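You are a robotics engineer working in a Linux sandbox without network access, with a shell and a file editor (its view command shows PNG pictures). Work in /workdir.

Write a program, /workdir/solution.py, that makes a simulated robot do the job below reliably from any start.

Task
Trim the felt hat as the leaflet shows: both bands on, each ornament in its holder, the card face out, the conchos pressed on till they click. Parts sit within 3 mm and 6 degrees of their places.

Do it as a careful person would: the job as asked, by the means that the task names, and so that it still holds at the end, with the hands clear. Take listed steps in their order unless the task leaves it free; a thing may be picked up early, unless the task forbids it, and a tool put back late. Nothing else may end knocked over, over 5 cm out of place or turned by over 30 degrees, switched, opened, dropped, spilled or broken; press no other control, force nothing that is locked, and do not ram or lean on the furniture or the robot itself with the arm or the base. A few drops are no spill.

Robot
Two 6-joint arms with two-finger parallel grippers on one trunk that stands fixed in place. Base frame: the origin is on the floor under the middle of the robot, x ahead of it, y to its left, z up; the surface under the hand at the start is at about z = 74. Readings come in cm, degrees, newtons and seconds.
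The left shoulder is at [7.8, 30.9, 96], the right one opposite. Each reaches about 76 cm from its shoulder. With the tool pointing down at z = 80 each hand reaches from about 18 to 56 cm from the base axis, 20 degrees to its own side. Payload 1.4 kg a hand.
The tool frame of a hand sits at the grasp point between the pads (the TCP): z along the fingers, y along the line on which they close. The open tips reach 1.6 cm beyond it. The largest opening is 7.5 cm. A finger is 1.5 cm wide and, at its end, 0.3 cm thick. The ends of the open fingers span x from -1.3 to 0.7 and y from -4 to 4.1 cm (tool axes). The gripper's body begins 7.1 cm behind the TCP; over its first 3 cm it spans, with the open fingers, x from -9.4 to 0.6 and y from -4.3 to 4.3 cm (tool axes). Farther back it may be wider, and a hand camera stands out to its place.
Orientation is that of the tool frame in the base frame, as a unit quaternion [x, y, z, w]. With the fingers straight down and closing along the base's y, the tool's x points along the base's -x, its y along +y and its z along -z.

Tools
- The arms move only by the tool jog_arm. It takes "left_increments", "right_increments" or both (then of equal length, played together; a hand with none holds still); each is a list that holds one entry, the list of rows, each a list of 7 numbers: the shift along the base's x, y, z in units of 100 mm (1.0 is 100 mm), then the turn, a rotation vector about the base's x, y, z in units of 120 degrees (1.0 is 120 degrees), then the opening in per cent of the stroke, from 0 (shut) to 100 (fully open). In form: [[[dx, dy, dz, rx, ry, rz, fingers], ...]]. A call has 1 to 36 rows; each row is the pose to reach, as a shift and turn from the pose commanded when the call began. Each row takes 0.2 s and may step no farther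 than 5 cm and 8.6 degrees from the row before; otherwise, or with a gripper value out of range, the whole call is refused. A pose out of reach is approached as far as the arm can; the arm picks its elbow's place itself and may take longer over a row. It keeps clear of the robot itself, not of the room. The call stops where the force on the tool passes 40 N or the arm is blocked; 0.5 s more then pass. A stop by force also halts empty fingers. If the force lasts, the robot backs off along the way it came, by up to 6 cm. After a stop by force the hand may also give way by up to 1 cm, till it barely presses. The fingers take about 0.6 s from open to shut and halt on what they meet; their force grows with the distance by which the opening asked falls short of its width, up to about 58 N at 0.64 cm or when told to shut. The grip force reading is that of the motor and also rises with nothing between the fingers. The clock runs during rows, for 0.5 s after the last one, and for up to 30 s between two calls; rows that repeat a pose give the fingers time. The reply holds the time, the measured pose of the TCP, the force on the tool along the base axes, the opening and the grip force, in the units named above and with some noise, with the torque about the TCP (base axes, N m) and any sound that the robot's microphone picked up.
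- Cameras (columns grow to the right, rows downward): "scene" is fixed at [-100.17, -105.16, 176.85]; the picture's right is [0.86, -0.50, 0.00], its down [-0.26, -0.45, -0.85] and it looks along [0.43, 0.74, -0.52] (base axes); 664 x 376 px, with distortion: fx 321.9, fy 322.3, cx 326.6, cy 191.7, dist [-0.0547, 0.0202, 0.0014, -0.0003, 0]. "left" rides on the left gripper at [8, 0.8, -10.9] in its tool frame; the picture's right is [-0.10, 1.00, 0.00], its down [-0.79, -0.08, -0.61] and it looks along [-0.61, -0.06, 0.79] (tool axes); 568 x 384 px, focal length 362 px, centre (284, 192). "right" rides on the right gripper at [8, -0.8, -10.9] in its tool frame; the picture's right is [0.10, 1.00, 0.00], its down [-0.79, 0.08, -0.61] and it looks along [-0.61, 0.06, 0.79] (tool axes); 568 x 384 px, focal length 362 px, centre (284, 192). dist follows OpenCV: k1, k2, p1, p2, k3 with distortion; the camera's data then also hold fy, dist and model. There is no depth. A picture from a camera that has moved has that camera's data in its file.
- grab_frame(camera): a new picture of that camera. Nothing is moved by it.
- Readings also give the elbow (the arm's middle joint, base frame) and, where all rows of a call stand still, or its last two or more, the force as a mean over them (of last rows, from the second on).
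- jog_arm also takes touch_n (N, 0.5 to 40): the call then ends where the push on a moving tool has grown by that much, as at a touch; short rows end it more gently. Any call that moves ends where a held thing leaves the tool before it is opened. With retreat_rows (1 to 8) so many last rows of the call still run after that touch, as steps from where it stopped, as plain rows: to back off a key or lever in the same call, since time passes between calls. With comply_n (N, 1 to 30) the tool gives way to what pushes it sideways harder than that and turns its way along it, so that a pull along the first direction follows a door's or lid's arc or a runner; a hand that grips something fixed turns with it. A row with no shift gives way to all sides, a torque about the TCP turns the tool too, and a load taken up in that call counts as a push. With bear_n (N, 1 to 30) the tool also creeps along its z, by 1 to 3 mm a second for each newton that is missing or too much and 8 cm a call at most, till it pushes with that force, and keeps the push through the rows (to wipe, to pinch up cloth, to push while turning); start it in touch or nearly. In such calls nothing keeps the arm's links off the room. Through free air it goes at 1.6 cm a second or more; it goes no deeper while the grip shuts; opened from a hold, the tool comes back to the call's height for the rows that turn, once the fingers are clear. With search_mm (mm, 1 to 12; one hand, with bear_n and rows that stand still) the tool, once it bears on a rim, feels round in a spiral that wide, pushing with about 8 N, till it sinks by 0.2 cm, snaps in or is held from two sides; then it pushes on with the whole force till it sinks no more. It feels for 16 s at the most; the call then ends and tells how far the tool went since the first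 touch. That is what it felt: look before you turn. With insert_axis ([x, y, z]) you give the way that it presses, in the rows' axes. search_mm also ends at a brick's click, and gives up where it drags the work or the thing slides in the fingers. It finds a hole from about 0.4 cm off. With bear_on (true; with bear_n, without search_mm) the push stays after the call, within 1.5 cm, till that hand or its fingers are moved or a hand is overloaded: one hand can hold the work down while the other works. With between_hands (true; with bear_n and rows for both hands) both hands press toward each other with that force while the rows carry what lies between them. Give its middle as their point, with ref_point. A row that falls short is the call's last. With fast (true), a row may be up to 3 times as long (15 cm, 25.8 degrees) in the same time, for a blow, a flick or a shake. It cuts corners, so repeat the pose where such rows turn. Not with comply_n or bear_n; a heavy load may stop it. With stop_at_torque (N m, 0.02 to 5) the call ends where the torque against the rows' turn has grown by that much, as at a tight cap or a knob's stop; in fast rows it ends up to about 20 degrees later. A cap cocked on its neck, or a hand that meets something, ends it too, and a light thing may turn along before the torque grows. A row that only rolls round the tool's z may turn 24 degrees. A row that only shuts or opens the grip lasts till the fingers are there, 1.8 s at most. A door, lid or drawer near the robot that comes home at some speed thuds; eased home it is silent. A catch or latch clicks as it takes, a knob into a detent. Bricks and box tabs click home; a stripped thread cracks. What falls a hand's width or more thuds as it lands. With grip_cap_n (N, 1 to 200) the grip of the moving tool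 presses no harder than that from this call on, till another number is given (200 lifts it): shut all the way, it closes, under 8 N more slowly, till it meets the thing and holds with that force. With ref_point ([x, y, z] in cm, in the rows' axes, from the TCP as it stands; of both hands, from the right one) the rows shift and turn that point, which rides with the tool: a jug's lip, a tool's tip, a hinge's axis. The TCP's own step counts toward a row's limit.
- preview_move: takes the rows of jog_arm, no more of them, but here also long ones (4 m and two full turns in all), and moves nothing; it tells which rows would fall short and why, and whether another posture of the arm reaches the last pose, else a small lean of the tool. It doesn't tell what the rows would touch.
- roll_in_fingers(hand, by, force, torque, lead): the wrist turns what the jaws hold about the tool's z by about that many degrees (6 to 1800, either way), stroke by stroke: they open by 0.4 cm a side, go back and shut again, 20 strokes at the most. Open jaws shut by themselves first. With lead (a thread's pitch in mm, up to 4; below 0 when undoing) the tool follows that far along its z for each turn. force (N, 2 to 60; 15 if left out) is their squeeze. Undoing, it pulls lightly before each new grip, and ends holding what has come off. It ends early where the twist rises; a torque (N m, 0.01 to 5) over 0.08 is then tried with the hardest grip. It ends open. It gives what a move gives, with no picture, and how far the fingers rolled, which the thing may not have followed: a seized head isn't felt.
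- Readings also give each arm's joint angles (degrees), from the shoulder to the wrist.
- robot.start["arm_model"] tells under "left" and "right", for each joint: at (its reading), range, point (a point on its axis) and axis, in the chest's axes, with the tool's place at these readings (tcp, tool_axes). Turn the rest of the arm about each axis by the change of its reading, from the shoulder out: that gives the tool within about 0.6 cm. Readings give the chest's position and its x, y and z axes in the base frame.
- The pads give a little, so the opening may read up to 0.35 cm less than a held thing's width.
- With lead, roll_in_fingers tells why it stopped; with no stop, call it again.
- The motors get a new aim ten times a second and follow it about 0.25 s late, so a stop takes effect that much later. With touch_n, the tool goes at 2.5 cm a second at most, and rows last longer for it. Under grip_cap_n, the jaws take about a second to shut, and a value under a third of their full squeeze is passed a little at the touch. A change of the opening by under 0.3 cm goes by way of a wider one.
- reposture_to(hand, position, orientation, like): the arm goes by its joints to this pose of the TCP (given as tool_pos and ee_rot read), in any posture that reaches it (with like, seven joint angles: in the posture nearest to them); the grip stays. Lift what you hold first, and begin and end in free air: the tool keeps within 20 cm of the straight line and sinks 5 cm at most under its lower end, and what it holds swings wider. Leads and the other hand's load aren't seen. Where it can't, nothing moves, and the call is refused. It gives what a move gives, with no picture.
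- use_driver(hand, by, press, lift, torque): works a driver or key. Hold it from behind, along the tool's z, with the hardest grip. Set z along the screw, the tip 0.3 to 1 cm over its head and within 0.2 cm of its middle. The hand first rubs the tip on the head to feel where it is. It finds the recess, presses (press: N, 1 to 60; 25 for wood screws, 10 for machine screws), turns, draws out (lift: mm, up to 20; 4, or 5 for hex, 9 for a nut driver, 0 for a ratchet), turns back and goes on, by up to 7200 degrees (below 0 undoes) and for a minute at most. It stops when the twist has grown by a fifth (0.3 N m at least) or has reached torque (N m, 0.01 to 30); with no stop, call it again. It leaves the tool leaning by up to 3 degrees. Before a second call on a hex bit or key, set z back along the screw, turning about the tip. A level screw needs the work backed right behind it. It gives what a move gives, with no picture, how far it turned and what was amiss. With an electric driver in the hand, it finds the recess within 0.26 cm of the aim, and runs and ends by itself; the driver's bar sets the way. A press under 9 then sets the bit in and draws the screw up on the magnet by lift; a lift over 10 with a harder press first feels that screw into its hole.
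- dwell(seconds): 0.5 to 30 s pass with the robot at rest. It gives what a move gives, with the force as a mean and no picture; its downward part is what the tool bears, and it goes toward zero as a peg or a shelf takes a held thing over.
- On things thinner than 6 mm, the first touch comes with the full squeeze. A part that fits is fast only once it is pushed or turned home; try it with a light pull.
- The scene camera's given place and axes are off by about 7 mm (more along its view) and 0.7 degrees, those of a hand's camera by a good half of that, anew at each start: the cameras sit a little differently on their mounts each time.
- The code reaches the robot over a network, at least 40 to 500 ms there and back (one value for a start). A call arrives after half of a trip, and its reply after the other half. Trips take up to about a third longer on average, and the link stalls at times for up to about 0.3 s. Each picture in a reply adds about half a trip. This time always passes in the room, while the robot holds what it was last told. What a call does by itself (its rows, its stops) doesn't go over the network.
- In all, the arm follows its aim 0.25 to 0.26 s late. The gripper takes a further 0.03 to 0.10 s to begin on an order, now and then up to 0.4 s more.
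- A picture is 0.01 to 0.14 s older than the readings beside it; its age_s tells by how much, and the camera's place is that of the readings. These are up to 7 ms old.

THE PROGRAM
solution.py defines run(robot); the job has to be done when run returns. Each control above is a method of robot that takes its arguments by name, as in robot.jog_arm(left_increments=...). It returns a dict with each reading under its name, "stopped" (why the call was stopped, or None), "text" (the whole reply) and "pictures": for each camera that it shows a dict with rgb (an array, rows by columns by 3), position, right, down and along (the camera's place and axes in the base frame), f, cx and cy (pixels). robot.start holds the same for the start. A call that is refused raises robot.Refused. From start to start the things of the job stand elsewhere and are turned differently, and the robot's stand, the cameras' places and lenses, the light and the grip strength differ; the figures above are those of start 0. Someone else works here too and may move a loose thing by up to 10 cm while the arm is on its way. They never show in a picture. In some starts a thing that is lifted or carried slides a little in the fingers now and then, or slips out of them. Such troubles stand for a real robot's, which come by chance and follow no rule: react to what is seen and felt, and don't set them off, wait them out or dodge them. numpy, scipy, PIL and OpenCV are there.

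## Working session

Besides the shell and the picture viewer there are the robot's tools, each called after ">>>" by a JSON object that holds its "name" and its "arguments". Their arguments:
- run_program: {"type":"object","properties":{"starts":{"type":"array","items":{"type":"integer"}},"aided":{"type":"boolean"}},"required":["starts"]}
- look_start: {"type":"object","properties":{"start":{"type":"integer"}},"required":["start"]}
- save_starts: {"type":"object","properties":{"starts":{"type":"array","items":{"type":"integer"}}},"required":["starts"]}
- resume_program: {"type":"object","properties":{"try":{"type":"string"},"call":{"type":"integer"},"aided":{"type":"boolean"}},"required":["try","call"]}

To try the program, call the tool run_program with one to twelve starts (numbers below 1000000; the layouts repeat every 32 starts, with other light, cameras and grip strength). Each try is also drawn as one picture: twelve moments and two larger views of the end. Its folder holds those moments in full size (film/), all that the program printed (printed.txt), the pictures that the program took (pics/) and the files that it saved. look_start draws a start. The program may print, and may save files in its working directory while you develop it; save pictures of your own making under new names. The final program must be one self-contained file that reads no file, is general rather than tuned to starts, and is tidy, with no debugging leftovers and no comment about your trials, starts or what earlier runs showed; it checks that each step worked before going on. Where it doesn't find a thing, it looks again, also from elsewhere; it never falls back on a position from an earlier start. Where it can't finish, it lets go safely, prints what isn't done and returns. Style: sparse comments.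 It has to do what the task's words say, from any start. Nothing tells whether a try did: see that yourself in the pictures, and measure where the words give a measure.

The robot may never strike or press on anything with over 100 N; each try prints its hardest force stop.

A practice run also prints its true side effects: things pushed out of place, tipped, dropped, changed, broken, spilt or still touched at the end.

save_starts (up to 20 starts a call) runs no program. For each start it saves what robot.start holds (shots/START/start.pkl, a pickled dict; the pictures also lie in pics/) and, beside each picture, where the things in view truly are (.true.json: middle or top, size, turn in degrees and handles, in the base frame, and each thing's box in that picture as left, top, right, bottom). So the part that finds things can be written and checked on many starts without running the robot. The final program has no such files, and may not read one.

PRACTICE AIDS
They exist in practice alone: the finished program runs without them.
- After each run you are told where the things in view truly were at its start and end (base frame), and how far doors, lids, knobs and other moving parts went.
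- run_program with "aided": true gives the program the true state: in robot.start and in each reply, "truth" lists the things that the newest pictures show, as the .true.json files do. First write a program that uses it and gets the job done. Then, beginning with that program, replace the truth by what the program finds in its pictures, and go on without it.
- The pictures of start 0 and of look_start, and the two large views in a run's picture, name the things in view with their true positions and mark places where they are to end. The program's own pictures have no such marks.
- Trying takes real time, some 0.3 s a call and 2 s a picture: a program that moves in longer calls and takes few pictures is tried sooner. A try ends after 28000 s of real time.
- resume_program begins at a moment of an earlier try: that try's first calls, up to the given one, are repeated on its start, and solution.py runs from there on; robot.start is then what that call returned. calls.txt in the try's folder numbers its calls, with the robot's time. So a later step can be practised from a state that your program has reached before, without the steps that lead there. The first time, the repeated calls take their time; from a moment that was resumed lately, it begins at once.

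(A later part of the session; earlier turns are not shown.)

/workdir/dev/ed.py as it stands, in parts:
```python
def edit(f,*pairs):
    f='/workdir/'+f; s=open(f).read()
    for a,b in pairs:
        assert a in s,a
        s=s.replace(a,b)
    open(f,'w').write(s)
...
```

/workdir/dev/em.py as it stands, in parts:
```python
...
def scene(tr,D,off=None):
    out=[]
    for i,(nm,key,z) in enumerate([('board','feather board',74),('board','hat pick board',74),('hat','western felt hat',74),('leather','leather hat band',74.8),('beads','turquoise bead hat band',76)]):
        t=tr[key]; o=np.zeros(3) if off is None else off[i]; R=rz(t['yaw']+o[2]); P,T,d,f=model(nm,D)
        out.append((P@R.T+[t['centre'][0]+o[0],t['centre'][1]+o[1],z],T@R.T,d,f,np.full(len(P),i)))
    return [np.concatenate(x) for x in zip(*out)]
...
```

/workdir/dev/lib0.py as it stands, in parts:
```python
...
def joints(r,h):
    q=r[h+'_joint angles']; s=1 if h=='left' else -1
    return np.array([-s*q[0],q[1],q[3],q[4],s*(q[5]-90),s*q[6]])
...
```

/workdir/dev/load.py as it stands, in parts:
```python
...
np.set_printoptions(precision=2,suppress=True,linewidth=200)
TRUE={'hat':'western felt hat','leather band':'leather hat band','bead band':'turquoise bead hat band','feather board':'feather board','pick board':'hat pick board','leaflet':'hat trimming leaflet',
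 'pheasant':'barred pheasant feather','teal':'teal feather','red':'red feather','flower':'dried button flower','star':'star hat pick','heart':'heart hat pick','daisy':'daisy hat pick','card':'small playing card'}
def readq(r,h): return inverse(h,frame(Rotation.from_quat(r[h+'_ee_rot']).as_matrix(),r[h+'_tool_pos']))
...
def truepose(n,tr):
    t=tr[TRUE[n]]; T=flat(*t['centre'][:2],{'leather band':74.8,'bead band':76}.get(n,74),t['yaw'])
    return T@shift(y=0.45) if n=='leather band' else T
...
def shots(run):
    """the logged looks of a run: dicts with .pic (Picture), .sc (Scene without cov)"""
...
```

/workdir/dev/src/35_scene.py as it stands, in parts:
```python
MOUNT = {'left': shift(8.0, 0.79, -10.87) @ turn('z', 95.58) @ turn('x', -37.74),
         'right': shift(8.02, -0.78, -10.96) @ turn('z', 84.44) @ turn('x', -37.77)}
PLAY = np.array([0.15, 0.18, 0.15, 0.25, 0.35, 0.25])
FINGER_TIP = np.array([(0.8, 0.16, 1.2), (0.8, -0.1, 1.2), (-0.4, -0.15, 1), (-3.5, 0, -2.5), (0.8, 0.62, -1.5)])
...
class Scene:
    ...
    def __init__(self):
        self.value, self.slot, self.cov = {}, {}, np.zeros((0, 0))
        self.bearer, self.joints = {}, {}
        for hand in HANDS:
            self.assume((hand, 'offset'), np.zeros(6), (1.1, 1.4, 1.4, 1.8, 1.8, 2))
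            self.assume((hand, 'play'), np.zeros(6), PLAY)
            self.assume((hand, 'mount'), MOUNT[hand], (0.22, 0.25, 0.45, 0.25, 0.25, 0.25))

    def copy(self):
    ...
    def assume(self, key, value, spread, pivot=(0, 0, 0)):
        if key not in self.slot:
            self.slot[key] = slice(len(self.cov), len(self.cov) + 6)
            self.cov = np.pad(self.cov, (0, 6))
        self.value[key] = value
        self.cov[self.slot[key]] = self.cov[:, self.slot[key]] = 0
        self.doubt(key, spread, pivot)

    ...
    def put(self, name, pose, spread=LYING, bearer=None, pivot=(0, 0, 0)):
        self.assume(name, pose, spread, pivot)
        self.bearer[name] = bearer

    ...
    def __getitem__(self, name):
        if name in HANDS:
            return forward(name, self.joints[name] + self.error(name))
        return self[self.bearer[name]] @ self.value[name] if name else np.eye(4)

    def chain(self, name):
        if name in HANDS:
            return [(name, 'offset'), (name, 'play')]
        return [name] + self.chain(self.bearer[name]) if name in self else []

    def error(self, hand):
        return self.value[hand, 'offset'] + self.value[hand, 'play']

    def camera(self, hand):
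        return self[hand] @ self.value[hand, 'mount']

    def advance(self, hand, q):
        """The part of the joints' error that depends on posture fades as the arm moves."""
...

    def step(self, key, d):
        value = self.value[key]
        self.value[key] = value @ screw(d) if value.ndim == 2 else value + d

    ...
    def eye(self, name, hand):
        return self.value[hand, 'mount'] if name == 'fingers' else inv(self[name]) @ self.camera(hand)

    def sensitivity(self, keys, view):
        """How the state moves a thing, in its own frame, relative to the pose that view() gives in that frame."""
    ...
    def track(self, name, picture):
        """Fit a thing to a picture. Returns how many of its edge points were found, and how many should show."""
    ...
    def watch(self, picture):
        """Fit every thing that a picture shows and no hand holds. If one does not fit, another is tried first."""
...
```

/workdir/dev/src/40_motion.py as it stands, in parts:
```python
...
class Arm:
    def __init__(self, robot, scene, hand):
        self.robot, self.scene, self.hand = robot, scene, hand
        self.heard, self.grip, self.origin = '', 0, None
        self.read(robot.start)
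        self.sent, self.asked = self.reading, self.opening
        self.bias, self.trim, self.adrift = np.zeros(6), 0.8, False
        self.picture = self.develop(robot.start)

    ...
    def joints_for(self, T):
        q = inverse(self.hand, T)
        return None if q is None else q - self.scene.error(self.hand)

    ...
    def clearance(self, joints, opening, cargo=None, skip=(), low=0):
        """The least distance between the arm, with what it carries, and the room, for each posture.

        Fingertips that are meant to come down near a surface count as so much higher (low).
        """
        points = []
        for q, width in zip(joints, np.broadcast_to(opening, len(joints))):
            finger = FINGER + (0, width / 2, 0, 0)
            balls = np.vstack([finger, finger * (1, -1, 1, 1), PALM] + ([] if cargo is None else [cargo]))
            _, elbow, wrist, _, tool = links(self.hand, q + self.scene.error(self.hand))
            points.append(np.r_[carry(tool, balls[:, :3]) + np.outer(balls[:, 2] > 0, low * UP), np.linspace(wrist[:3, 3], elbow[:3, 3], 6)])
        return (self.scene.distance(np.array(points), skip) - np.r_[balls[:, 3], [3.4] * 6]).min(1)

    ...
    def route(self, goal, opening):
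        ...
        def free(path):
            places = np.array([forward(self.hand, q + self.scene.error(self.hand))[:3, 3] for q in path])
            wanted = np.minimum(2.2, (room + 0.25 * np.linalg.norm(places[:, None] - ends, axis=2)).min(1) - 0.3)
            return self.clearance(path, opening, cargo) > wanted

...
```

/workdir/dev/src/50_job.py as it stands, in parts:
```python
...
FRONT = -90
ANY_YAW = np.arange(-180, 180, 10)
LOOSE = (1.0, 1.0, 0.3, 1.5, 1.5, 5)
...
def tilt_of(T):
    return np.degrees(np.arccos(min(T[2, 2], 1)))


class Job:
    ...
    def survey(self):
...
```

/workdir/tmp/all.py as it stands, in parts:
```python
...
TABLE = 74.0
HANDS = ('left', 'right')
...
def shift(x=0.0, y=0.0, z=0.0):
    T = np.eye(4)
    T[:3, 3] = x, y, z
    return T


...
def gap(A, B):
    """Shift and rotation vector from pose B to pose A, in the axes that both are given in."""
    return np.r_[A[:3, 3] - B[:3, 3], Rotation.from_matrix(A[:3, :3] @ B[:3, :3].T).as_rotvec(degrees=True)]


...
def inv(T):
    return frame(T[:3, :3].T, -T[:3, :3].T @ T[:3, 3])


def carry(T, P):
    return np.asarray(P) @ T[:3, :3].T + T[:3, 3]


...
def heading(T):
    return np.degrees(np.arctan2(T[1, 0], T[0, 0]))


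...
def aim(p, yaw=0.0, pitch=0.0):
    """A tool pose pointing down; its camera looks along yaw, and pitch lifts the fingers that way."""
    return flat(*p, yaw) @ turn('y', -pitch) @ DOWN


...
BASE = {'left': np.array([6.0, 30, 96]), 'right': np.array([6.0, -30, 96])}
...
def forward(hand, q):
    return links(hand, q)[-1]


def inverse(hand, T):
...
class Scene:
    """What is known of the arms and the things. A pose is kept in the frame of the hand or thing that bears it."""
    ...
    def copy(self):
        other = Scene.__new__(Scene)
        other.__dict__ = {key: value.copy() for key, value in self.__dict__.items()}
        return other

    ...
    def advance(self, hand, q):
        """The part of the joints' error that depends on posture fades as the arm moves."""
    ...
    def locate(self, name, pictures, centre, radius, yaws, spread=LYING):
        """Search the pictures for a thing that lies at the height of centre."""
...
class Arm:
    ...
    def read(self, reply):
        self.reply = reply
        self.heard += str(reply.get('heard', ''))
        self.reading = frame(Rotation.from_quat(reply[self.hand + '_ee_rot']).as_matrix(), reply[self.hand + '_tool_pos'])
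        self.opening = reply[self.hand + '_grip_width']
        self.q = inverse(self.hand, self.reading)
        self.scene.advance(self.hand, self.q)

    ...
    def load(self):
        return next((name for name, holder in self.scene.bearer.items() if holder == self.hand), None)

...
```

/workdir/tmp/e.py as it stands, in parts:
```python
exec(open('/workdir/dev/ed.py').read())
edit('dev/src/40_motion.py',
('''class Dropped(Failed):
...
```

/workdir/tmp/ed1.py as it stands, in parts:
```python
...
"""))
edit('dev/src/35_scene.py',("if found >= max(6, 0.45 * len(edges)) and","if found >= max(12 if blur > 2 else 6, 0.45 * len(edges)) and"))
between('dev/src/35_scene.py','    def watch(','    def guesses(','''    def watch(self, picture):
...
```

```bash
cd /workdir; sed -n 30,60p dev/load.py; cat > tmp/c1.py <<'E'
exec(open('/workdir/dev/load.py').read())
for f in sorted(glob.glob('runs/02[89]_*/log.pkl')+glob.glob('runs/03[12]_*/log.pkl')):
    L=pickle.load(open(f,'rb')); tr={}
    s=[s for s in L['shots'] if 'hat' in s['scene']['bearer']]
    if not s: continue
    s=s[0]
    for e in L['log'][:s['n']]:
        for t in e['r'].get('truth',[]): tr[t['name']]=t
    sc=Scene(); sc.__dict__=s['scene']; o=f.split('/')[1].ljust(13)
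    for n in ('feather board','pick board','hat'):
        d=sc[n][:2,3]-tr[TRUE[n]]['centre'][:2]; C=sc.cov[sc.slot[n],sc.slot[n]][:2,:2]; R=sc[n][:2,:2]; sd=np.sqrt(np.diag(R@C@R.T))
        o+=' | %5.1f %5.1f (%.1f %.1f)'%(*d,*sd)
    print(o,sc.value['left','offset'].round(1),sc.value['right','offset'].round(1))
E
python3 tmp/c1.py
```

```text
    grabs=[e['n'] for e in L['log'] if e['name']=='grab_frame']
    files=sorted(f for f in glob.glob(f'/workdir/runs/{run}/pics/*.png') if not os.path.basename(f).startswith('000_'))
    files.sort(key=lambda f:int(os.path.basename(f).split('_')[0])); files=dict(zip(grabs,files[-len(grabs):]))
    out=[]
    for s in L['shots']:
        f=files[s['n']]; j=json.load(open(f[:-4]+'.json')); rgb=np.array(Image.open(f).convert('RGB'))
        k=lambda *a: next(j[x] for x in a if x in j)
        s['data']=dict(rgb=rgb,f=k('f','fx'),cx=j['cx'],cy=j['cy']); s['file']=os.path.basename(f)[:-4]
        s['pic']=Picture(s['hand'],s['data'],s['q'],s['opening']); sc=Scene(); sc.__dict__.update(s['scene']); sc.bearer=s['scene'].get('bearer',s['scene'].get('holder'))
        if 'cov' not in s['scene']: sc.cov=np.zeros((6*len(sc.slot),)*2)
        s['sc']=sc; s['tr']={t['name']:t for t in s.get('truth') or []}; out.append(s)
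    return out,L
def rectify(s,T,xr,zr,k=40,grid=True):
    """picture on the plane y=0 of frame T"""
    x,z=np.meshgrid(np.arange(xr[0],xr[1],1/k),np.arange(zr[1],zr[0],-1/k))
    u=s['pic'].project(carry(inv(s['sc'].camera(s['hand']))@T,np.stack([x,0*x,z],-1))).astype(np.float32)
    I=cv2.remap(s['data']['rgb'],u[...,0],u[...,1],cv2.INTER_CUBIC)
    if grid:
        for a in range(int(np.ceil(xr[0])),int(np.ceil(xr[1]))):
            for b in range(int(np.ceil(zr[0])),int(np.ceil(zr[1]))):
                cv2.circle(I,(int(round((a-xr[0])*k)),int(round((zr[1]-b)*k))),1,(0,255,0),-1)
        for b in range(int(np.ceil(zr[0])),int(np.ceil(zr[1]))): cv2.putText(I,str(b),(0,int((zr[1]-b)*k)+4),0,.4,(255,255,255),1)
    return I
028_start2    |  -0.3   0.3 (0.2 0.2) |  -0.0   0.1 (0.2 0.2) |  -0.2   0.2 (0.1 0.2) [ 0.3  0.1 -0.3  1.2  1.  -0.6] [ 0.4 -0.6  0.2 -0.3 -0.2  1.2]
028_start3    |   0.6  -0.4 (0.2 0.2) |  -1.6  -0.6 (0.2 0.1) |  -0.5  -0.6 (0.2 0.2) [-1.1 -0.6 -0.2 -2.6  0.4  0.3] [-2.1 -0.3  0.4  2.   2.2  1.3]
028_start30   |   0.0   0.2 (0.2 0.2) |  -0.3   0.2 (0.2 0.1) |   0.1   0.1 (0.1 0.2) [ 1.9  0.2 -0.8  0.8 -1.8  3.6] [-1.2 -0.  -0.3  0.6  2.  -3.5]
028_start32   |   0.3  -0.3 (0.2 0.2) |  -0.6  -0.4 (0.2 0.1) |  -0.2  -0.3 (0.2 0.2) [ 0.  -0.  -0.7 -0.4 -1.6 -3.9] [-1.1 -0.2 -0.   1.   0.9  0.9]
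028_start38   |   0.4  -1.0 (0.2 0.2) |  -2.8  -1.1 (0.2 0.1) |  -1.3  -1.4 (0.2 0.2) [-2.6 -0.8  0.  -2.7  1.  -1.5] [-2.7  0.1  0.5  4.5  0.2  0.5]
028_start41   |  -0.1  -0.2 (0.2 0.2) |  -1.3  -0.4 (0.2 0.1) |  -0.7  -0.5 (0.2 0.2) [-0.7 -0.2  0.1 -0.   1.4  0.9] [-0.9 -0.6  0.7  2.1 -0.4 -1.8]
028_start44   |  -0.7   0.5 (0.2 0.2) |  -0.4   0.2 (0.2 0.2) |  -0.6   0.2 (0.1 0.2) [-0.5 -0.4  0.1  1.4  2.5 -0.7] [ 0.5 -0.4  0.2  0.9 -0.4  0.8]
028_start46   |   0.8   0.2 (0.2 0.2) |   0.9   0.1 (0.2 0.2) |  -2.3  -3.9 (0.2 0.2) [ 1.1  0.6 -1.4 -0.1 -1.2 -0.2] [-0.5 -0.8  0.2 -2.7  1.5 -1.1]
028_start49   |   0.3  -0.3 (0.2 0.2) |  -0.1  -0.4 (0.2 0.2) |   0.1  -0.4 (0.2 0.2) [ 0.6 -0.4  0.2 -0.9 -1.9  1.8] [-0.3  0.1 -0.7  0.7 -0.4  2.4]
028_start52   |   0.1  -0.0 (0.2 0.2) |  -0.1  -0.2 (0.2 0.2) |   0.0  -0.1 (0.1 0.2) [ 0.2 -0.1 -0.4  0.2  0.3  1.8] [-0.5 -0.5  0.3 -0.3  0.9  1.7]
028_start53   |  -0.6   0.7 (0.2 0.2) |   0.5   0.7 (0.2 0.2) |   0.0   0.7 (0.1 0.2) [ 0.1 -0.2  0.   1.4  2.6 -0.5] [ 1.  -0.1 -0.5 -0.4 -0.6 -2.2]
028_start57   |   0.7  -0.7 (0.2 0.2) |  -0.9  -1.0 (0.2 0.2) |  -0.1  -1.0 (0.1 0.2) [-0.9 -0.8 -0.4 -1.8 -0.3  0.5] [-0.8 -0.3  0.1  1.1 -1.1  1.3]
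029_start33   |   0.7   0.0 (0.2 0.2) |   1.1  -0.2 (0.2 0.2) |   0.7  -0.0 (0.2 0.2) [ 1.1 -0.4 -0.3 -1.3 -2.2  0.8] [ 0.8 -0.2 -0.6 -1.8 -1.9  4.4]
029_start42   |  -0.2   0.3 (0.2 0.2) |   0.7   0.4 (0.2 0.2) |   0.3   0.5 (0.2 0.2) [ 1.7  0.2 -0.3  1.3 -1.   2.1] [ 0.2 -0.4 -0.1 -1.2  1.1 -1.5]
029_start43   |   0.7  -0.0 (0.2 0.2) |  -0.2  -0.1 (0.2 0.1) |   0.2  -0.1 (0.2 0.2) [-1.1 -0.5  0.  -2.   1.9 -1.2] [-1.   0.2 -0.5  0.4  0.4 -2.1]
029_start64   |   0.2  -0.2 (0.2 0.1) |  -0.5  -0.3 (0.2 0.1) |  -0.2  -0.3 (0.2 0.2) [ 0.  -0.2 -0.3 -0.5 -1.5 -3.6] [-1.  -0.1  0.   0.8  0.8  0.7]
029_start73   |   0.1  -0.3 (0.2 0.2) |  -1.2  -0.4 (0.2 0.1) |  -0.6  -0.5 (0.2 0.2) [-0.8 -0.2 -0.1  0.   1.3  0.9] [-1.  -0.3  0.5  2.1 -0.5 -2.2]
029_start84   |   0.0   0.0 (0.2 0.2) |  -0.0  -0.1 (0.2 0.2) |  -0.0  -0.1 (0.1 0.2) [ 0.3 -0.4 -0.3  0.4  0.4  1.8] [-0.3 -0.5  0.2 -0.2  0.8  1.2]
029_start85   |  -0.5   0.5 (0.2 0.2) |   0.3   0.5 (0.2 0.2) |  -0.1   0.4 (0.1 0.2) [-0.3 -0.1 -0.2  1.6  2.6 -0.1] [ 0.7 -0.3  0.  -0.7 -0.7 -2.3]
029_start89   |   0.7  -0.7 (0.2 0.2) |  -0.7  -0.9 (0.2 0.2) |  -0.1  -0.9 (0.2 0.2) [-0.9 -0.6 -0.2 -2.  -0.3  0.4] [-0.7 -0.  -0.3  1.4 -1.   1.2]
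031_start33   |   0.8  -0.3 (0.2 0.2) |   0.9  -0.5 (0.2 0.2) |   0.7  -0.3 (0.2 0.2) [ 0.7 -0.1 -0.5 -1.3 -2.2  0.9] [ 0.4 -0.5 -0.4 -1.8 -1.9  4.5]
031_start42   |  -0.2   0.3 (0.2 0.2) |   0.6   0.3 (0.2 0.1) |   0.2   0.5 (0.2 0.2) [ 1.6  0.1 -0.2  1.2 -1.   2.1] [ 0.1 -0.4 -0.1 -1.1  1.  -1.5]
031_start73   |  -0.2  -0.5 (0.2 0.2) |  -1.1  -0.1 (0.2 0.1) |  -0.7  -0.2 (0.2 0.2) [-0.9 -0.7  0.5 -0.1  1.2  1.3] [-0.3 -0.1  0.2  2.2 -0.5 -2.4]
031_start89   |   0.7  -0.6 (0.2 0.2) |  -0.7  -0.8 (0.2 0.2) |  -0.1  -0.8 (0.2 0.2) [-0.8 -0.7 -0.1 -2.1 -0.3  0.3] [-0.6 -0.1 -0.2  1.3 -1.   1.2]
032_start128  |   0.2  -0.2 (0.2 0.1) |  -0.5  -0.3 (0.2 0.1) |  -0.2  -0.3 (0.2 0.2) [ 0.1 -0.3 -0.3 -0.5 -1.6 -3.8] [-0.9 -0.2 -0.   0.9  0.8  0.8]
032_start134  |   1.4   0.2 (0.2 0.2) |  -2.4   0.1 (0.2 0.2) |  -2.6   0.2 (0.2 0.2) [-0.  -0.3 -0.4 -2.8  1.1 -0.9] [ 0.5 -0.1  3.3  2.2  0.4  0.7]
032_start145  |   0.4  -0.2 (0.2 0.2) |  -0.1  -0.4 (0.2 0.2) |  -1.8  -3.4 (0.2 0.2) [ 0.8 -0.3 -0.1 -0.6 -1.9  1.3] [-0.3 -0.1 -0.4  0.6 -0.3  2.6]
032_start148  |   0.1   0.0 (0.2 0.2) |  -0.0  -0.1 (0.2 0.2) |  -0.0  -0.1 (0.1 0.2) [ 0.3 -0.1 -0.5  0.3  0.4  1.7] [-0.3 -0.5  0.3 -0.2  0.7  1.4]
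```

```bash
cd /workdir; python3 - <<'E'
import sys; sys.path.insert(0,'dev')
from ed import *
edit('dev/src/35_scene.py',
("""            self.assume((hand, 'play'), np.zeros(6), PLAY)
""","""            self.assume((hand, 'play'), np.zeros(6), PLAY)
            self.assume((hand, 'stand'), np.eye(4), STAND, BASE[hand])
"""),
("PLAY = np","STAND = (0.8, 0.5, 0.15, 0.1, 0.1, 0.1)\nPLAY = np"),
("            return forward(name, self.joints[name] + self.error(name))","            return self.links(name, self.joints[name])[-1]"),
("return [(name, 'offset'), (name, 'play')]","return [(name, 'stand'), (name, 'offset'), (name, 'play')]"),
("""    def error(self, hand):
        return self.value[hand, 'offset'] + self.value[hand, 'play']
""","""    def error(self, hand):
        return self.value[hand, 'offset'] + self.value[hand, 'play']

    def links(self, hand, q):
        \"\"\"Where the arm's links truly are at these joint readings.\"\"\"
        return self.value[hand, 'stand'] @ links(hand, q + self.error(hand))
"""))
edit('dev/src/40_motion.py',
("        q = inverse(self.hand, T)\n","        q = inverse(self.hand, inv(self.scene.value[self.hand, 'stand']) @ T)\n"),
("links(self.hand, q + self.scene.error(self.hand))","self.scene.links(self.hand, q)"),
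("forward(self.hand, q + self.scene.error(self.hand))[:3, 3] for q in path","self.scene.links(self.hand, q)[-1, :3, 3] for q in path"))
E
cat > tmp/c2.py <<'E'
exec(open('/workdir/dev/load.py').read())
for run in sys.argv[1:]:
    S,L=shots(run); S=S[:14]; tr={}
    for e in L['log'][:S[-1]['n']]:
        for t in e['r'].get('truth',[]): tr[t['name']]=t
    for st in ((.001,)*6,(1.5,1.5,.5,.5,.5,.5)):
        STAND=st; sc=Scene()
        for n in ('feather board','pick board','hat','bead band'): sc.put(n,truepose(n,tr),(.04,.04,.02,.03,.03,.3))
        tot=[]
        for s in S:
            sc.track('fingers',s['pic']); c=sc.watch(s['pic']); tot.append('%d/%d'%tuple(np.sum(list(c.values()),0)))
        print(run,*tot)
        for h in HANDS: print('   ',h,sc.value[h,'offset'].round(1),gap(sc.value[h,'stand']@shift(*BASE[h]),shift(*BASE[h])).round(1),gap(sc.value[h,'mount'],MOUNT[h]).round(1))
E
export OMP_NUM_THREADS=1; timeout 550 python3 tmp/c2.py 032_start134 028_start38 028_start3 031_start89
```

```text
032_start134 101/113 109/122 70/83 88/101 111/136 108/133 222/268 213/303 0/262 146/171 169/194 72/90 116/147 0/10
    left [-0.5 -2.7  1.6 -2.3  1.  -0.6] [-0.  0. -0.  0.  0. -0.] [-0.3  0.  -0.2  0.2 -0.2 -0.2]
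    right [ 0.4  4.  -1.3  1.8 -0.3 -0.3] [ 0.  0.  0. -0. -0.  0.] [ 0.2  0.4  0.1 -0.1 -0.1 -0.2]
032_start134 103/113 110/123 75/83 86/100 121/136 110/123 233/266 252/304 276/298 136/160 172/188 74/89 123/147 0/0
    left [-0.3 -0.3 -0.8 -2.4  1.  -0.8] [-1.3  0.1 -0.3  0.2 -0.3 -0.1] [-0.2  0.  -0.2  0.2 -0.2 -0.2]
    right [-0.3 -1.   3.1  2.8  0.7  0.6] [ 2.7  0.2 -0.5 -0.3  0.1 -0.1] [ 0.2  0.4  0.2 -0.  -0.1 -0.2]
028_start38 106/120 109/123 76/84 86/100 127/147 107/125 251/284 275/309 265/292 152/187 45/196 88/102 102/140 55/86
    left [-0.6 -2.4  1.6 -2.5  1.1 -0.7] [-0.  0. -0. -0.  0. -0.] [ 0.2  0.1 -0.3 -0.2 -0.4 -0. ]
    right [ 0.2  3.2 -3.2  4.4  0.1  0.3] [ 0.  0.  0. -0. -0.  0.] [-0.  -0.   0.1 -0.   0.4  0.1]
028_start38 104/119 108/122 78/85 84/104 135/147 109/122 251/282 280/305 263/291 156/188 177/191 88/104 113/140 69/87
    left [-0.4 -0.2 -0.3 -3.1  1.1 -0.8] [-1.4  0.1  0.1  0.2 -0.4 -0.1] [ 0.2  0.1 -0.3 -0.3 -0.4 -0.1]
    right [-0.2  0.2  0.6  4.5  0.6  0.8] [ 2.1  0.  -0.1 -0.5 -0.4 -0. ] [ 0.  -0.   0.1  0.   0.4  0.1]
028_start3 99/119 121/137 79/86 91/121 128/152 90/99 246/280 258/299 258/305 111/128 179/195 83/98 83/104 40/66
    left [-0.2 -2.4  1.4 -2.2  0.5  1.2] [-0.  0. -0.  0. -0. -0.] [ 0.2  0.2 -0.4 -0.2 -0.2  0.2]
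    right [-1.2  1.1 -1.1  1.9  2.3  2.2] [ 0. -0.  0. -0. -0. -0.] [ 0.5 -0.1 -0.4  0.1 -0.   0.3]
028_start3 104/118 130/148 79/86 85/125 129/152 99/108 236/272 260/299 261/307 103/127 175/194 82/99 83/103 51/64
    left [ 0.1 -0.3 -0.8 -2.4  0.4  0.9] [-1.3 -0.  -0.2  0.2 -0.2  0. ] [ 0.2  0.2 -0.4 -0.2 -0.2  0.1]
    right [-0.5  0.5  0.4  2.1  2.7  1.7] [ 1.  -0.3 -0.2 -0.3 -1.  -0.1] [ 0.5 -0.1 -0.4  0.   0.   0.2]
031_start89 97/109 102/118 99/103 109/129 96/123 253/296 339/369 269/298 267/300 149/168 191/204 161/175 76/101 52/61
    left [ 0.  -1.8  0.7 -1.6 -0.2  0.6] [-0.  0. -0.  0. -0.  0.] [-0.1 -0.   0.6 -0.2  0.3  0.1]
    right [ 0.6  0.5 -0.7  1.  -1.   0.9] [ 0.  0.  0. -0. -0.  0.] [-0.3  0.4  0.6 -0.  -0.3 -0.2]
031_start89 106/120 99/118 98/102 106/129 102/118 256/289 332/364 268/298 266/302 150/169 188/203 160/175 77/101 61/65
    left [ 0.3  0.4 -1.  -2.2 -0.5  0.4] [-1.4  0.1 -0.1  0.3 -0.3  0.1] [-0.1 -0.   0.6 -0.2  0.3  0.1]
    right [ 0.4 -0.1  0.   1.2 -0.8  1.1] [ 0.5  0.  -0.1 -0.2 -0.4  0.1] [-0.3  0.4  0.6 -0.  -0.3 -0.2]
```

```bash
cd /workdir; cat > tmp/c3.py <<'E'
exec(open('/workdir/dev/load.py').read())
out={}
for run in sys.argv[2:]:
    S,L=shots(run); S=S[:14]; tr={}
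    for e in L['log'][:S[-1]['n']]:
        for t in e['r'].get('truth',[]): tr.setdefault(t['name'],t)
    STAND=(1.5,1.5,.7,.05,.05,.05); sc=Scene()
    for n in ('feather board','pick board','hat','bead band'): sc.put(n,truepose(n,tr),(.04,.04,.02,.03,.03,.3))
    for s in S[:12]:
        sc.track('fingers',s['pic']); c=sc.watch(s['pic'])
    out[run]=sc.__dict__
pickle.dump(out,open(sys.argv[1],'wb'))
E
export OMP_NUM_THREADS=1; (timeout 550 python3 tmp/c3.py tmp/c3a.pkl 028_start{2,3,30,32,38,41,44,49} &  timeout 550 python3 tmp/c3.py tmp/c3b.pkl 028_start{52,53,57} 029_start{33,42,43} 032_start{128,148}; wait)
cat > tmp/c4.py <<'E'
exec(open('/workdir/dev/load.py').read())
D={**pickle.load(open('tmp/c3a.pkl','rb')),**pickle.load(open('tmp/c3b.pkl','rb'))}
X=[];Y=[]
for run,d in D.items():
    sc=Scene(); sc.__dict__=d
    for h,s in (('left',1),('right',-1)):
        sc.value[h,'play']*=0
        X.append(sc.value[h,'offset']); Y.append(sc.value[h,'stand'][:3,3])
        o=[]
        for p in ((30,30*s,100),(35,30*s,80),(40,5*s,80)):
            q=inverse(h,aim(p)); o.append((sc.links(h,q)[-1]-aim(p))[:3,3].round(1))
        print(run.ljust(13),h[0],X[-1].round(1),Y[-1].round(1),*o)
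X=np.array(X);Y=np.array(Y); print(X.std(0),X.mean(0),Y.std(0))
M=np.linalg.lstsq(X,Y,rcond=None)[0]; print(M.T,(Y-X@M).std(0))
for p in ((30,30,100),(35,30,80)):
    q=inverse('left',aim(p)); print(-np.array([(forward('left',q+.01*e)-forward('left',q))[:3,3]/.01 for e in np.eye(6)]).T)
E
python3 tmp/c4.py
```

```text
028_start2    l [-0.   0.1  0.1  0.9  1.1 -0.5] [ 0.4 -0.1  0.2] [-0.1  0.2  0.2] [-0.1  0.2  0.2] [0.1 0.4 0.1]
028_start2    r [ 0.1  0.1 -0.3 -0.5 -0.1  1. ] [-0.3 -0.  -0. ] [-0.  -0.1  0.1] [ 0.1 -0.1  0. ] [-0.1  0.1  0. ]
028_start3    l [ 0.1 -0.6 -0.9 -2.1  0.5  1. ] [-1.2 -0.  -0.3] [-0.   0.1  0.1] [0.5 0.1 0.1] [ 0.3 -0.8  0.3]
028_start3    r [-0.4 -0.3  0.7  1.7  2.4  1.4] [ 0.9 -0.4  0.1] [-0.1  0.1  0.1] [-0.2  0.1  0.2] [-0.2 -0.6  0.3]
028_start30   l [ 1.1  0.6 -0.6  0.2 -1.8  4.6] [-0.2  0.3  0.2] [-0.  -0.1  0.3] [-0.1 -0.   0.2] [0.  0.1 0.2]
028_start30   r [-0.4  0.4 -0.3  0.3  2.  -4. ] [ 0.1 -0.6  0.2] [0.1 0.1 0.2] [0.1 0.1 0.1] [-0.1 -0.1  0.1]
028_start32   l [ 0.2  0.2 -0.7 -0.7 -1.4 -3.4] [-0.6  0.1  0.1] [0.  0.1 0.2] [0.1 0.1 0.2] [-0.2 -0.2  0.2]
028_start32   r [-0.1 -0.2  0.2  0.6  0.9  0.5] [ 0.3 -0.2  0.1] [-0.1 -0.   0.1] [-0.1 -0.   0.2] [-0.1 -0.3  0.2]
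028_start38   l [-0.4 -0.3 -1.2 -2.3  1.2 -0.9] [-1.4  0.  -0.2] [-0.   0.3  0.2] [0.4 0.2 0.1] [ 0.  -0.8  0.2]
028_start38   r [ 0.  -0.2  1.4  3.8  0.2  0.6] [2.2 0.  0.2] [-0.   0.   0.2] [-0.3  0.   0.3] [ 0.2 -1.2  0.2]
028_start41   l [ 0.  -0.3 -0.   0.   1.6  1. ] [-0.  -0.2 -0. ] [-0.1  0.2  0.1] [0.  0.2 0.1] [0.3 0.1 0.1]
028_start41   r [ 0.1 -0.2  0.6  1.8 -0.3 -1.9] [ 1.  -0.1  0.1] [-0.  -0.   0.1] [-0.1 -0.   0.2] [ 0.1 -0.6  0.1]
028_start44   l [-0.7  0.1 -0.   1.1  2.6 -0.7] [ 0.4 -0.3  0.1] [-0.   0.2  0.2] [-0.   0.2  0.2] [0.2 0.2 0.1]
028_start44   r [ 0.1 -0.1  0.3  0.5 -0.4  0.6] [0.3 0.  0.1] [-0.  -0.1  0.1] [-0.1 -0.   0.1] [ 0.  -0.2  0.1]
028_start49   l [ 0.7 -0.2 -0.4 -0.6 -1.8  2. ] [-0.5  0.3 -0.1] [-0.1 -0.1  0.1] [ 0.1 -0.   0. ] [-0.  -0.2  0.2]
028_start49   r [ 0.   0.2 -0.3  0.1 -0.3  2.2] [-0.1  0.1  0.2] [-0.  -0.1  0.2] [-0.  -0.1  0.2] [-0.  -0.   0.1]
028_start52   l [ 0.1 -0.3 -0.3  0.   0.3  1.9] [-0.1  0.1 -0. ] [-0.   0.1  0.2] [0.1 0.1 0.2] [0.2 0.  0.3]
028_start52   r [-0.2 -0.2 -0.  -0.3  1.   1.4] [-0.1 -0.1 -0. ] [-0.   0.   0.1] [ 0.1 -0.   0.1] [-0.   0.   0.2]
028_start53   l [-0.7  0.   0.1  1.1  2.7 -0.6] [ 0.5 -0.2  0.1] [0.  0.3 0.2] [-0.   0.3  0.2] [0.2 0.4 0.1]
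028_start53   r [ 0.2 -0.  -0.5 -0.7 -0.5 -2.3] [-0.5 -0.2 -0. ] [-0.  -0.   0.1] [ 0.1 -0.   0.1] [-0.   0.3  0.1]
028_start57   l [ 0.2  0.2 -1.3 -1.9 -0.1  0.7] [-1.4  0.1 -0. ] [-0.1  0.   0.3] [0.3 0.  0.1] [-0.1 -0.8  0.2]
028_start57   r [ 0.3 -0.4  0.5  0.7 -1.   1.3] [0.5 0.1 0.1] [-0.  -0.1  0.1] [-0.1 -0.1  0.2] [ 0.1 -0.3  0.2]
029_start33   l [ 0.9  0.  -0.8 -1.1 -2.1  0.7] [-0.8  0.1 -0.1] [-0.  -0.2  0.2] [ 0.2 -0.1  0.1] [ 0.  -0.4  0.2]
029_start33   r [ 0.4 -0.3 -0.7 -1.8 -1.8  4.2] [-1.   0.4 -0.1] [ 0.  -0.3  0.2] [ 0.4 -0.2  0.1] [0.2 0.6 0.2]
029_start42   l [ 0.4  0.1  0.   1.  -1.   2.6] [0.4 0.4 0.1] [-0.   0.   0.1] [-0.1  0.   0.1] [0.  0.4 0.1]
029_start42   r [-0.3 -0.1 -0.5 -1.   1.1 -1.9] [-0.6 -0.2 -0.1] [0.  0.1 0.1] [0.2 0.1 0.1] [-0.   0.4  0.2]
029_start43   l [-0.3  0.1 -0.9 -1.8  2.2 -1.3] [-1.2 -0.5 -0.1] [-0.1  0.1  0.1] [ 0.2  0.1 -0. ] [ 0.1 -0.7 -0. ]
029_start43   r [-0.4 -0.1 -0.   0.   0.4 -2.1] [ 0.1 -0.1  0. ] [ 0.1 -0.   0.1] [ 0.1 -0.   0.1] [ 0.2 -0.1  0.1]
032_start128  l [ 0.2  0.2 -0.7 -0.7 -1.4 -3.2] [-0.6  0.1  0.1] [0.  0.  0.3] [0.2 0.1 0.2] [-0.2 -0.2  0.3]
032_start128  r [-0.  -0.2  0.1  0.8  0.9  0.5] [ 0.3 -0.2  0. ] [-0.1 -0.   0.1] [-0.1 -0.   0.2] [-0.1 -0.2  0.2]
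032_start148  l [ 0.2 -0.  -0.4  0.1  0.4  1.9] [-0.2  0.1  0. ] [-0.1  0.1  0.2] [0.  0.2 0.2] [0.1 0.  0.2]
032_start148  r [-0.2 -0.1 -0.1 -0.2  1.   1.3] [-0.2 -0.1 -0. ] [-0.1  0.   0.1] [-0.   0.   0.1] [-0.1  0.   0.2]
[0.39 0.24 0.55 1.27 1.34 2.01] [ 0.04 -0.06 -0.22 -0.03  0.27  0.27] [0.74 0.23 0.12]
[[-0.12 -0.02  0.42  0.41 -0.03 -0.  ]
 [-0.43 -0.04 -0.17  0.06 -0.22  0.06]
 [-0.08  0.2  -0.15  0.13 -0.02  0.  ]] [0.03 0.07 0.04]
[[ 0.   -0.07  0.39  0.42 -0.   -0.  ]
 [-0.42 -0.   -0.   -0.   -0.29  0.08]
 [-0.    0.38  0.36 -0.08 -0.   -0.  ]]
[[ 0.    0.28  0.69  0.42 -0.   -0.  ]
 [-0.51 -0.   -0.   -0.   -0.29  0.08]
 [-0.    0.47  0.27 -0.08 -0.   -0.  ]]
```

```bash
cd /workdir; python3 - <<'E'
import sys; sys.path.insert(0,'dev')
from ed import *
edit('dev/src/35_scene.py',
("STAND = (0.8, 0.5, 0.15, 0.1, 0.1, 0.1)\n",""),
("(1.1, 1.4, 1.4, 1.8, 1.8, 2))","(0.7, 0.7, 1, 1.8, 1.8, 2.4))"),
("np.eye(4), STAND, BASE[hand])","np.eye(4), (9, 9, 9, 0.1, 0.1, 0.1), BASE[hand])"),
("""    def step(self, key, d):
""","""    def trust_start(self, hand):
        \"\"\"In the posture in which an arm starts, its fingertips are where they are read; only their direction is off.\"\"\"
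        A = self.sensitivity(self.chain(hand), lambda: inv(self[hand]))[:3]
        self.cov -= self.cov @ A.T @ np.linalg.solve(A @ self.cov @ A.T + 0.2 ** 2 * np.eye(3), A @ self.cov)

    def step(self, key, d):
"""))
edit('dev/src/40_motion.py',("        self.read(robot.start)\n","        self.read(robot.start)\n        scene.trust_start(hand)\n"))
E
cat > tmp/c5.py <<'E'
exec(open('/workdir/dev/load.py').read())
trace=lambda *a:None
for run in sys.argv[1:]:
    S,L=shots(run); tr={}
    for e in L['log'][:S[11]['n']]:
        for t in e['r'].get('truth',[]): tr.setdefault(t['name'],t)
    class R: start=pickle.load(open('shots/%d/start.pkl'%(int(run.split('start')[1])%32 if int(run.split('start')[1])%32!=5 else 37),'rb'))
    job=Job(R); sc=job.scene; it=iter(S); tot=[]
    def glance(arm,*a):
        p=next(it)['pic']; c=sc.watch(p); sc.track('fingers',p); tot.append('%d/%d'%tuple(np.sum([(0,0)]+list(c.values()),0))); return p
    job.glance=glance; job.use=lambda h:job.arms[h]
    try: job.survey()
    except Exception as e: print(run,repr(e)); continue
    o=run.ljust(13)
    for n in ('feather board','pick board','hat'):
        d=sc[n][:2,3]-tr[TRUE[n]]['centre'][:2]; C=sc.cov[sc.slot[n],sc.slot[n]][:2,:2]; Q=sc[n][:2,:2]; sd=np.sqrt(np.diag(Q@C@Q.T))
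        o+=' | %5.1f %5.1f (%.1f %.1f)'%(*d,*sd)
    print(o,sc.value['left','offset'].round(1),sc.value['right','offset'].round(1),flush=True)
E
export OMP_NUM_THREADS=1; (timeout 570 python3 tmp/c5.py 032_start134 028_start3 029_start33 028_start53 > tmp/o1 &  timeout 570 python3 tmp/c5.py 028_start38 031_start89 031_start73 028_start30 > tmp/o2; wait); cat tmp/o1 tmp/o2
```

```text
032_start134 AttributeError("type object 'R' has no attribute 'jog_arm'")
028_start3    |   0.0  -0.4 (0.2 0.2) |  -0.0  -0.5 (0.3 0.2) |  -0.1  -0.2 (0.2 0.2) [ 0.1 -0.5 -0.7 -2.4  0.3  0.8] [-0.1 -0.   0.6  1.7  2.3  1.1]
029_start33   |   0.1  -0.2 (0.2 0.2) |  -0.1  -0.4 (0.3 0.2) |  -0.2  -0.3 (0.2 0.2) [ 0.6 -0.4 -0.5 -1.  -2.2  0.8] [ 0.2 -0.3 -0.4 -2.  -1.9  4.4]
028_start53   |   0.3   0.1 (0.2 0.2) |   0.3   0.1 (0.2 0.2) |   0.3   0.1 (0.2 0.2) [-0.4 -0.2  0.2  1.2  2.6 -0.8] [ 0.1 -0.3 -0.4 -0.5 -0.5 -2.2]
028_start38 AttributeError("type object 'R' has no attribute 'jog_arm'")
031_start89   |   0.0   0.0 (0.2 0.2) |   0.1  -0.1 (0.3 0.2) |  -0.0   0.1 (0.2 0.2) [ 0.2 -0.4 -0.7 -1.9 -0.3  0.7] [ 0.5 -0.3  0.3  0.9 -1.   1.3]
031_start73   |   0.2  -0.4 (0.2 0.2) |  -0.0  -0.5 (0.2 0.2) |   0.1  -0.5 (0.2 0.2) [-0.1 -0.3  0.   0.1  1.2  0.9] [ 0.  -0.1  0.6  1.9 -0.5 -2.2]
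028_start30   |   0.2   0.0 (0.2 0.2) |  -0.4  -0.2 (0.2 0.2) |  -0.2  -0.4 (0.2 0.2) [ 0.2  0.1 -0.2  0.3 -2.   4.7] [-0.6  0.   0.2  0.2  2.  -4.1]
```

```bash
cd /workdir; python3 - <<'E'
s=open('tmp/c5.py').read()
s=s.replace("job.glance=glance;","Arm.view=lambda arm,*a:(print('extra view',len(tot)),setattr(arm,'picture',glance(arm)),1)[2]; job.glance=glance;")
s=s.replace("trace=lambda *a:None","trace=lambda *a:print(*a)")
open('tmp/c5.py','w').write(s)
E
export OMP_NUM_THREADS=1; (timeout 570 python3 tmp/c5.py 032_start134 > tmp/o1 &  timeout 570 python3 tmp/c5.py 028_start38  > tmp/o2; wait); cat tmp/o1 tmp/o2; python3 - <<'E'
import pickle
for r in ('032_start134','028_start38'):
    L=pickle.load(open(f'/workdir/runs/{r}/log.pkl','rb')); print([(s['n'],s['hand'][0]) for s in L['shots'][:16]])
E
```

```text
found feather board [31.89 16.49 74.  ] -90.8705714846855
extra view 4
extra view 5
found leather band [25.5  29.48 74.71] 93.87521738314832
found pick board [ 30.18 -44.99  74.01] -92.69074617858308
found bead band [ 25.5 -44.9  76.3] 87.41939513638107
found hat [ 36.94 -14.01  74.  ] -91.0983620379682
leaflet False
032_start134  |   0.0  -0.3 (0.2 0.2) |  -1.0  -0.1 (0.3 0.2) |  -0.6  -0.0 (0.3 0.3) [-0.3 -0.5  0.2 -3.3  1.  -1.3] [-0.3  0.4  2.1  3.3  0.1 -0.2]
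found feather board [31.88 16.17 74.  ] -90.91621727859216
extra view 4
extra view 5
extra view 6
extra view 7
extra view 8
028_start38 Failed('the leather band is not to be found')
[(2, 'l'), (4, 'l'), (6, 'l'), (8, 'l'), (10, 'l'), (12, 'l'), (15, 'r'), (17, 'r'), (19, 'r'), (21, 'r'), (23, 'r'), (25, 'r'), (27, 'r'), (35, 'l'), (37, 'l'), (40, 'l')]
[(3, 'l'), (5, 'l'), (7, 'l'), (9, 'l'), (11, 'l'), (13, 'l'), (16, 'r'), (18, 'r'), (20, 'r'), (22, 'r'), (24, 'r'), (26, 'r'), (28, 'r'), (34, 'l'), (37, 'l'), (41, 'l')]
```

```bash
cd /workdir; cat > tmp/c6.py <<'E'
exec(open('/workdir/dev/load.py').read())
for run in sys.argv[1:]:
    S,L=shots(run); tr={}
    for e in L['log'][:S[11]['n']]:
        for t in e['r'].get('truth',[]): tr.setdefault(t['name'],t)
    sc=Scene(); P=[s['pic'] for s in S[:4]]
    sc.advance('left',readq(pickle.load(open('shots/%d/start.pkl'%(int(run.split('start')[1])%32),'rb')),'left')); sc.trust_start('left')
    for p in P: sc.track('fingers',p)
    sc.locate('feather board',P,np.array([36,22,TABLE]),18,FRONT + np.arange(-36, 37, 6))
    t=tr[TRUE['leather band']]; print(run,t['centre'],t['yaw'],t['tilt'])
    for z,sp in ((.8,LOOSE),(.8,(1,1,.4,2.5,2.5,5)),(.8,(1,1,.5,4,4,5)),(.8,(1.5,1.5,.4,2.5,2.5,7))):
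        c=sc.copy(); ok=c.locate('leather band',P,carry(sc['feather board'],(0,-4,z)),16,ANY_YAW,sp)
        print('  ',sp,ok and (c['leather band'][:3,3],round(heading(c['leather band']),1),round(tilt_of(c['leather band']),1),[c.track('leather band',p) for p in P]),flush=True)
E
export OMP_NUM_THREADS=1; (timeout 570 python3 tmp/c6.py 032_start134 031_start73 > tmp/o1 &  timeout 570 python3 tmp/c6.py 028_start38 032_start145 > tmp/o2; wait); cat tmp/o1 tmp/o2; cat dev/src/30_vision.py | sed -n 1,92p
```

```text
032_start134 [26.0, 30.2, 76.2] 94.0 4
   (1.0, 1.0, 0.3, 1.5, 1.5, 5) False
   (1, 1, 0.4, 2.5, 2.5, 5) False
   (1, 1, 0.5, 4, 4, 5) False
   (1.5, 1.5, 0.4, 2.5, 2.5, 7) False
031_start73 [27.0, 24.2, 76.2] -83.0 0
   (1.0, 1.0, 0.3, 1.5, 1.5, 5) (array([27.7 , 23.94, 74.79]), np.float64(-82.9), np.float64(0.3), [(111, 132), (142, 183), (121, 150), (150, 200)])
   (1, 1, 0.4, 2.5, 2.5, 5) (array([27.7 , 23.94, 74.78]), np.float64(-82.9), np.float64(0.3), [(111, 132), (143, 183), (119, 149), (150, 200)])
   (1, 1, 0.5, 4, 4, 5) (array([27.79, 23.92, 74.78]), np.float64(-82.3), np.float64(0.4), [(111, 132), (143, 185), (117, 149), (147, 199)])
   (1.5, 1.5, 0.4, 2.5, 2.5, 7) (array([27.76, 23.94, 74.78]), np.float64(-82.3), np.float64(0.4), [(110, 132), (143, 184), (119, 149), (149, 199)])
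028_start38 [26.0, 30.2, 76.2] 94.0 4
   (1.0, 1.0, 0.3, 1.5, 1.5, 5) False
   (1, 1, 0.4, 2.5, 2.5, 5) False
   (1, 1, 0.5, 4, 4, 5) False
   (1.5, 1.5, 0.4, 2.5, 2.5, 7) (array([25.48, 28.83, 74.72]), np.float64(95.2), np.float64(3.6), [(160, 209), (126, 177), (173, 217), (185, 243)])
032_start145 [33.8, 26.9, 76.2] -173.0 0
   (1.0, 1.0, 0.3, 1.5, 1.5, 5) (array([33.68, 26.24, 74.81]), np.float64(-173.9), np.float64(0.1), [(197, 223), (222, 263), (197, 227), (205, 259)])
   (1, 1, 0.4, 2.5, 2.5, 5) (array([33.68, 26.24, 74.81]), np.float64(-173.9), np.float64(0.1), [(197, 223), (223, 263), (197, 226), (204, 259)])
   (1, 1, 0.5, 4, 4, 5) (array([33.68, 26.24, 74.8 ]), np.float64(-173.9), np.float64(0.2), [(198, 223), (222, 263), (197, 225), (206, 259)])
   (1.5, 1.5, 0.4, 2.5, 2.5, 7) (array([33.66, 26.24, 74.8 ]), np.float64(-174.0), np.float64(0.2), [(195, 222), (224, 263), (197, 229), (206, 259)])

# ---------------------------------------------------------------- vision

class Picture:
    def __init__(self, hand, data, q, opening):
        self.hand, self.q, self.opening = hand, q, opening
        self.focal, self.centre = data['f'], np.array([data['cx'], data['cy']]) - 0.5
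        self.rgb = cv2.GaussianBlur(np.asarray(data['rgb'], np.float32), (0, 0), 0.6)
        self.backdrop = cv2.medianBlur(np.ascontiguousarray(data['rgb'], np.uint8), 21)
        self.size = np.array(self.rgb.shape[1::-1])
        self.slopes, self.free = {}, None

    def project(self, Q):
        return Q[..., :2] / np.maximum(Q[..., 2:], 1) * self.focal + self.centre

    def look_up(self, image, u):
        u = np.clip(np.rint(u).astype(int), 0, self.size - 1)
        return image[u[..., 1], u[..., 0]]

    def turquoise_spots(self):
        """Centres and radii of the round turquoise patches."""
        red, green, blue = np.moveaxis(np.log(self.rgb + 10), 2, 0)
        mask = ((green + blue) / 2 - red > 0.3) & (blue - green < 0.25) & (green - blue < 0.5)
        _, _, stats, centres = cv2.connectedComponentsWithStats(mask[:330].astype(np.uint8))
        return [(centre, np.sqrt(area / np.pi)) for (_, _, w, h, area), centre in zip(stats[1:], centres[1:])
                if area > max(12, 0.5 * w * h) and max(w, h) < 2.2 * min(w, h)]

    def response(self, edges, u, normal, blur):
        """How well the blurred picture's slopes at the pixels u agree with these edges."""
        if blur not in self.slopes:
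            smooth = cv2.GaussianBlur(np.log(self.rgb + 10), (0, 0), blur)
            self.slopes[blur] = np.stack([cv2.Sobel(smooth, -1, 1, 0), cv2.Sobel(smooth, -1, 0, 1)], 2) * blur / 3.2
        side = np.where(np.isnan(edges[:, 6:7]), -6, 6)
        ground = self.look_up(self.backdrop, (u[:1] if u.ndim > normal.ndim else u) + side * normal)
        slopes = self.look_up(self.slopes[blur], u)
        across = slopes[..., 0, :] * normal[..., :1] + slopes[..., 1, :] * normal[..., 1:]
        along = slopes[..., 0, :] * normal[..., 1:] - slopes[..., 1, :] * normal[..., :1]
        any_contrast = np.isnan(edges[:, 6:12]).all(1)
        expected = np.where(any_contrast[:, None], unit(across), contrast(edges, ground, ground))
        value = (across * expected).sum(-1) - 0.5 * np.abs((along * expected).sum(-1))
        return np.where(any_contrast, 0.3 * np.tanh(value / 0.15), np.clip(value, -0.2, 0.4))

    def find_edges(self, edges, u, normal, reach, floor=0):
        """Offset along each normal to the nearest strong edge of the expected colours, and its strength."""
        steps = np.arange(-reach - 2, reach + 3.0)
        at = (u + steps[:, None, None] * normal).astype(np.float32)
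        profile = cv2.remap(self.rgb, at[..., 0], at[..., 1], cv2.INTER_LINEAR, borderMode=cv2.BORDER_REPLICATE)
        profile = np.maximum(profile, floor * profile.max(0))
        level = cv2.blur(profile, (1, 7))[2:-2] + 10
        rise, expected = profile[2:] - profile[:-2], contrast(edges, profile[:-4], profile[4:])
        before, here, after = ((rise[k:len(rise) - 2 + k] / level * expected).sum(2) for k in range(3))
        strength = here * (here >= before) * (here >= after) * likeness(edges, profile[:-4], profile[4:])
        best = (strength * np.exp(-0.5 * (steps[2:-2, None] / (0.7 * reach)) ** 2)).argmax(0)
        a, b, c, strength = (x[best, np.arange(len(u))] for x in (before, here, after, strength))
        return steps[2:-2][best] + np.clip(0.5 * (a - c) / np.minimum(a - 2 * b + c, -1e-6), -0.5, 0.5), strength


def hue(rgb):
    logs = np.log(rgb + 10.0)
    return logs - logs.mean(-1, keepdims=True)


def contrast(edges, left, right):
    """The direction in which the log colour changes over each edge; the picture's colours stand in for the ground."""
    left, right = (np.where(np.isnan(own), seen, own) for own, seen in ((edges[:, 6:9], left), (edges[:, 9:12], right)))
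    change = np.log((right + 10.0) / (left + 10.0))
    return unit(change - 0.5 * np.isnan(edges[:, 6:12]).any(1, keepdims=True) * change.mean(-1, keepdims=True))


def likeness(edges, left, right):
    """For outlines against the ground: whether the inner side is nearer to the thing's hue than the outer one."""
    flipped = np.isnan(edges[:, 6:7])
    own = hue(np.where(flipped, edges[:, 9:12], edges[:, 6:9]))
    inner, outer = (np.linalg.norm(hue(np.where(flipped, b, a)) - own, axis=-1) for a, b in ((left, right), (right, left)))
    return np.where(np.isnan(edges[:, 6]) != np.isnan(edges[:, 9]), np.exp(-(inner / (0.45 + 0.6 * outer)) ** 4), 1)


def sight(edges, eye, picture):
    """For a camera at the pose eye in a model's frame: its edge points' pixels, normals and Jacobians."""
    P, T = edges[:, :3], edges[:, 3:6]
    P = P + edges[:, 18:19] * unit(np.cross(P - eye[:3, 3], T))
    Q = carry(inv(eye), P)
    depth = np.maximum(Q[:, 2:], 1)
    G = np.stack([eye[:3, k] - Q[:, k:k + 1] / depth * eye[:3, 2] for k in (0, 1)], 1) * (picture.focal / depth)[:, None]
    tangent = unit((G * T[:, None]).sum(2))
    J = np.concatenate([G, np.radians(np.cross(P[:, None], G))], 2)
    return picture.project(Q), np.c_[-tangent[:, 1], tangent[:, 0]], J


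def faces(edges, ray):
    return np.all([((normal * ray).sum(-1) > 0.12) | ~normal.any(1) for normal in (edges[:, 12:15], edges[:, 15:18])], 0)
```

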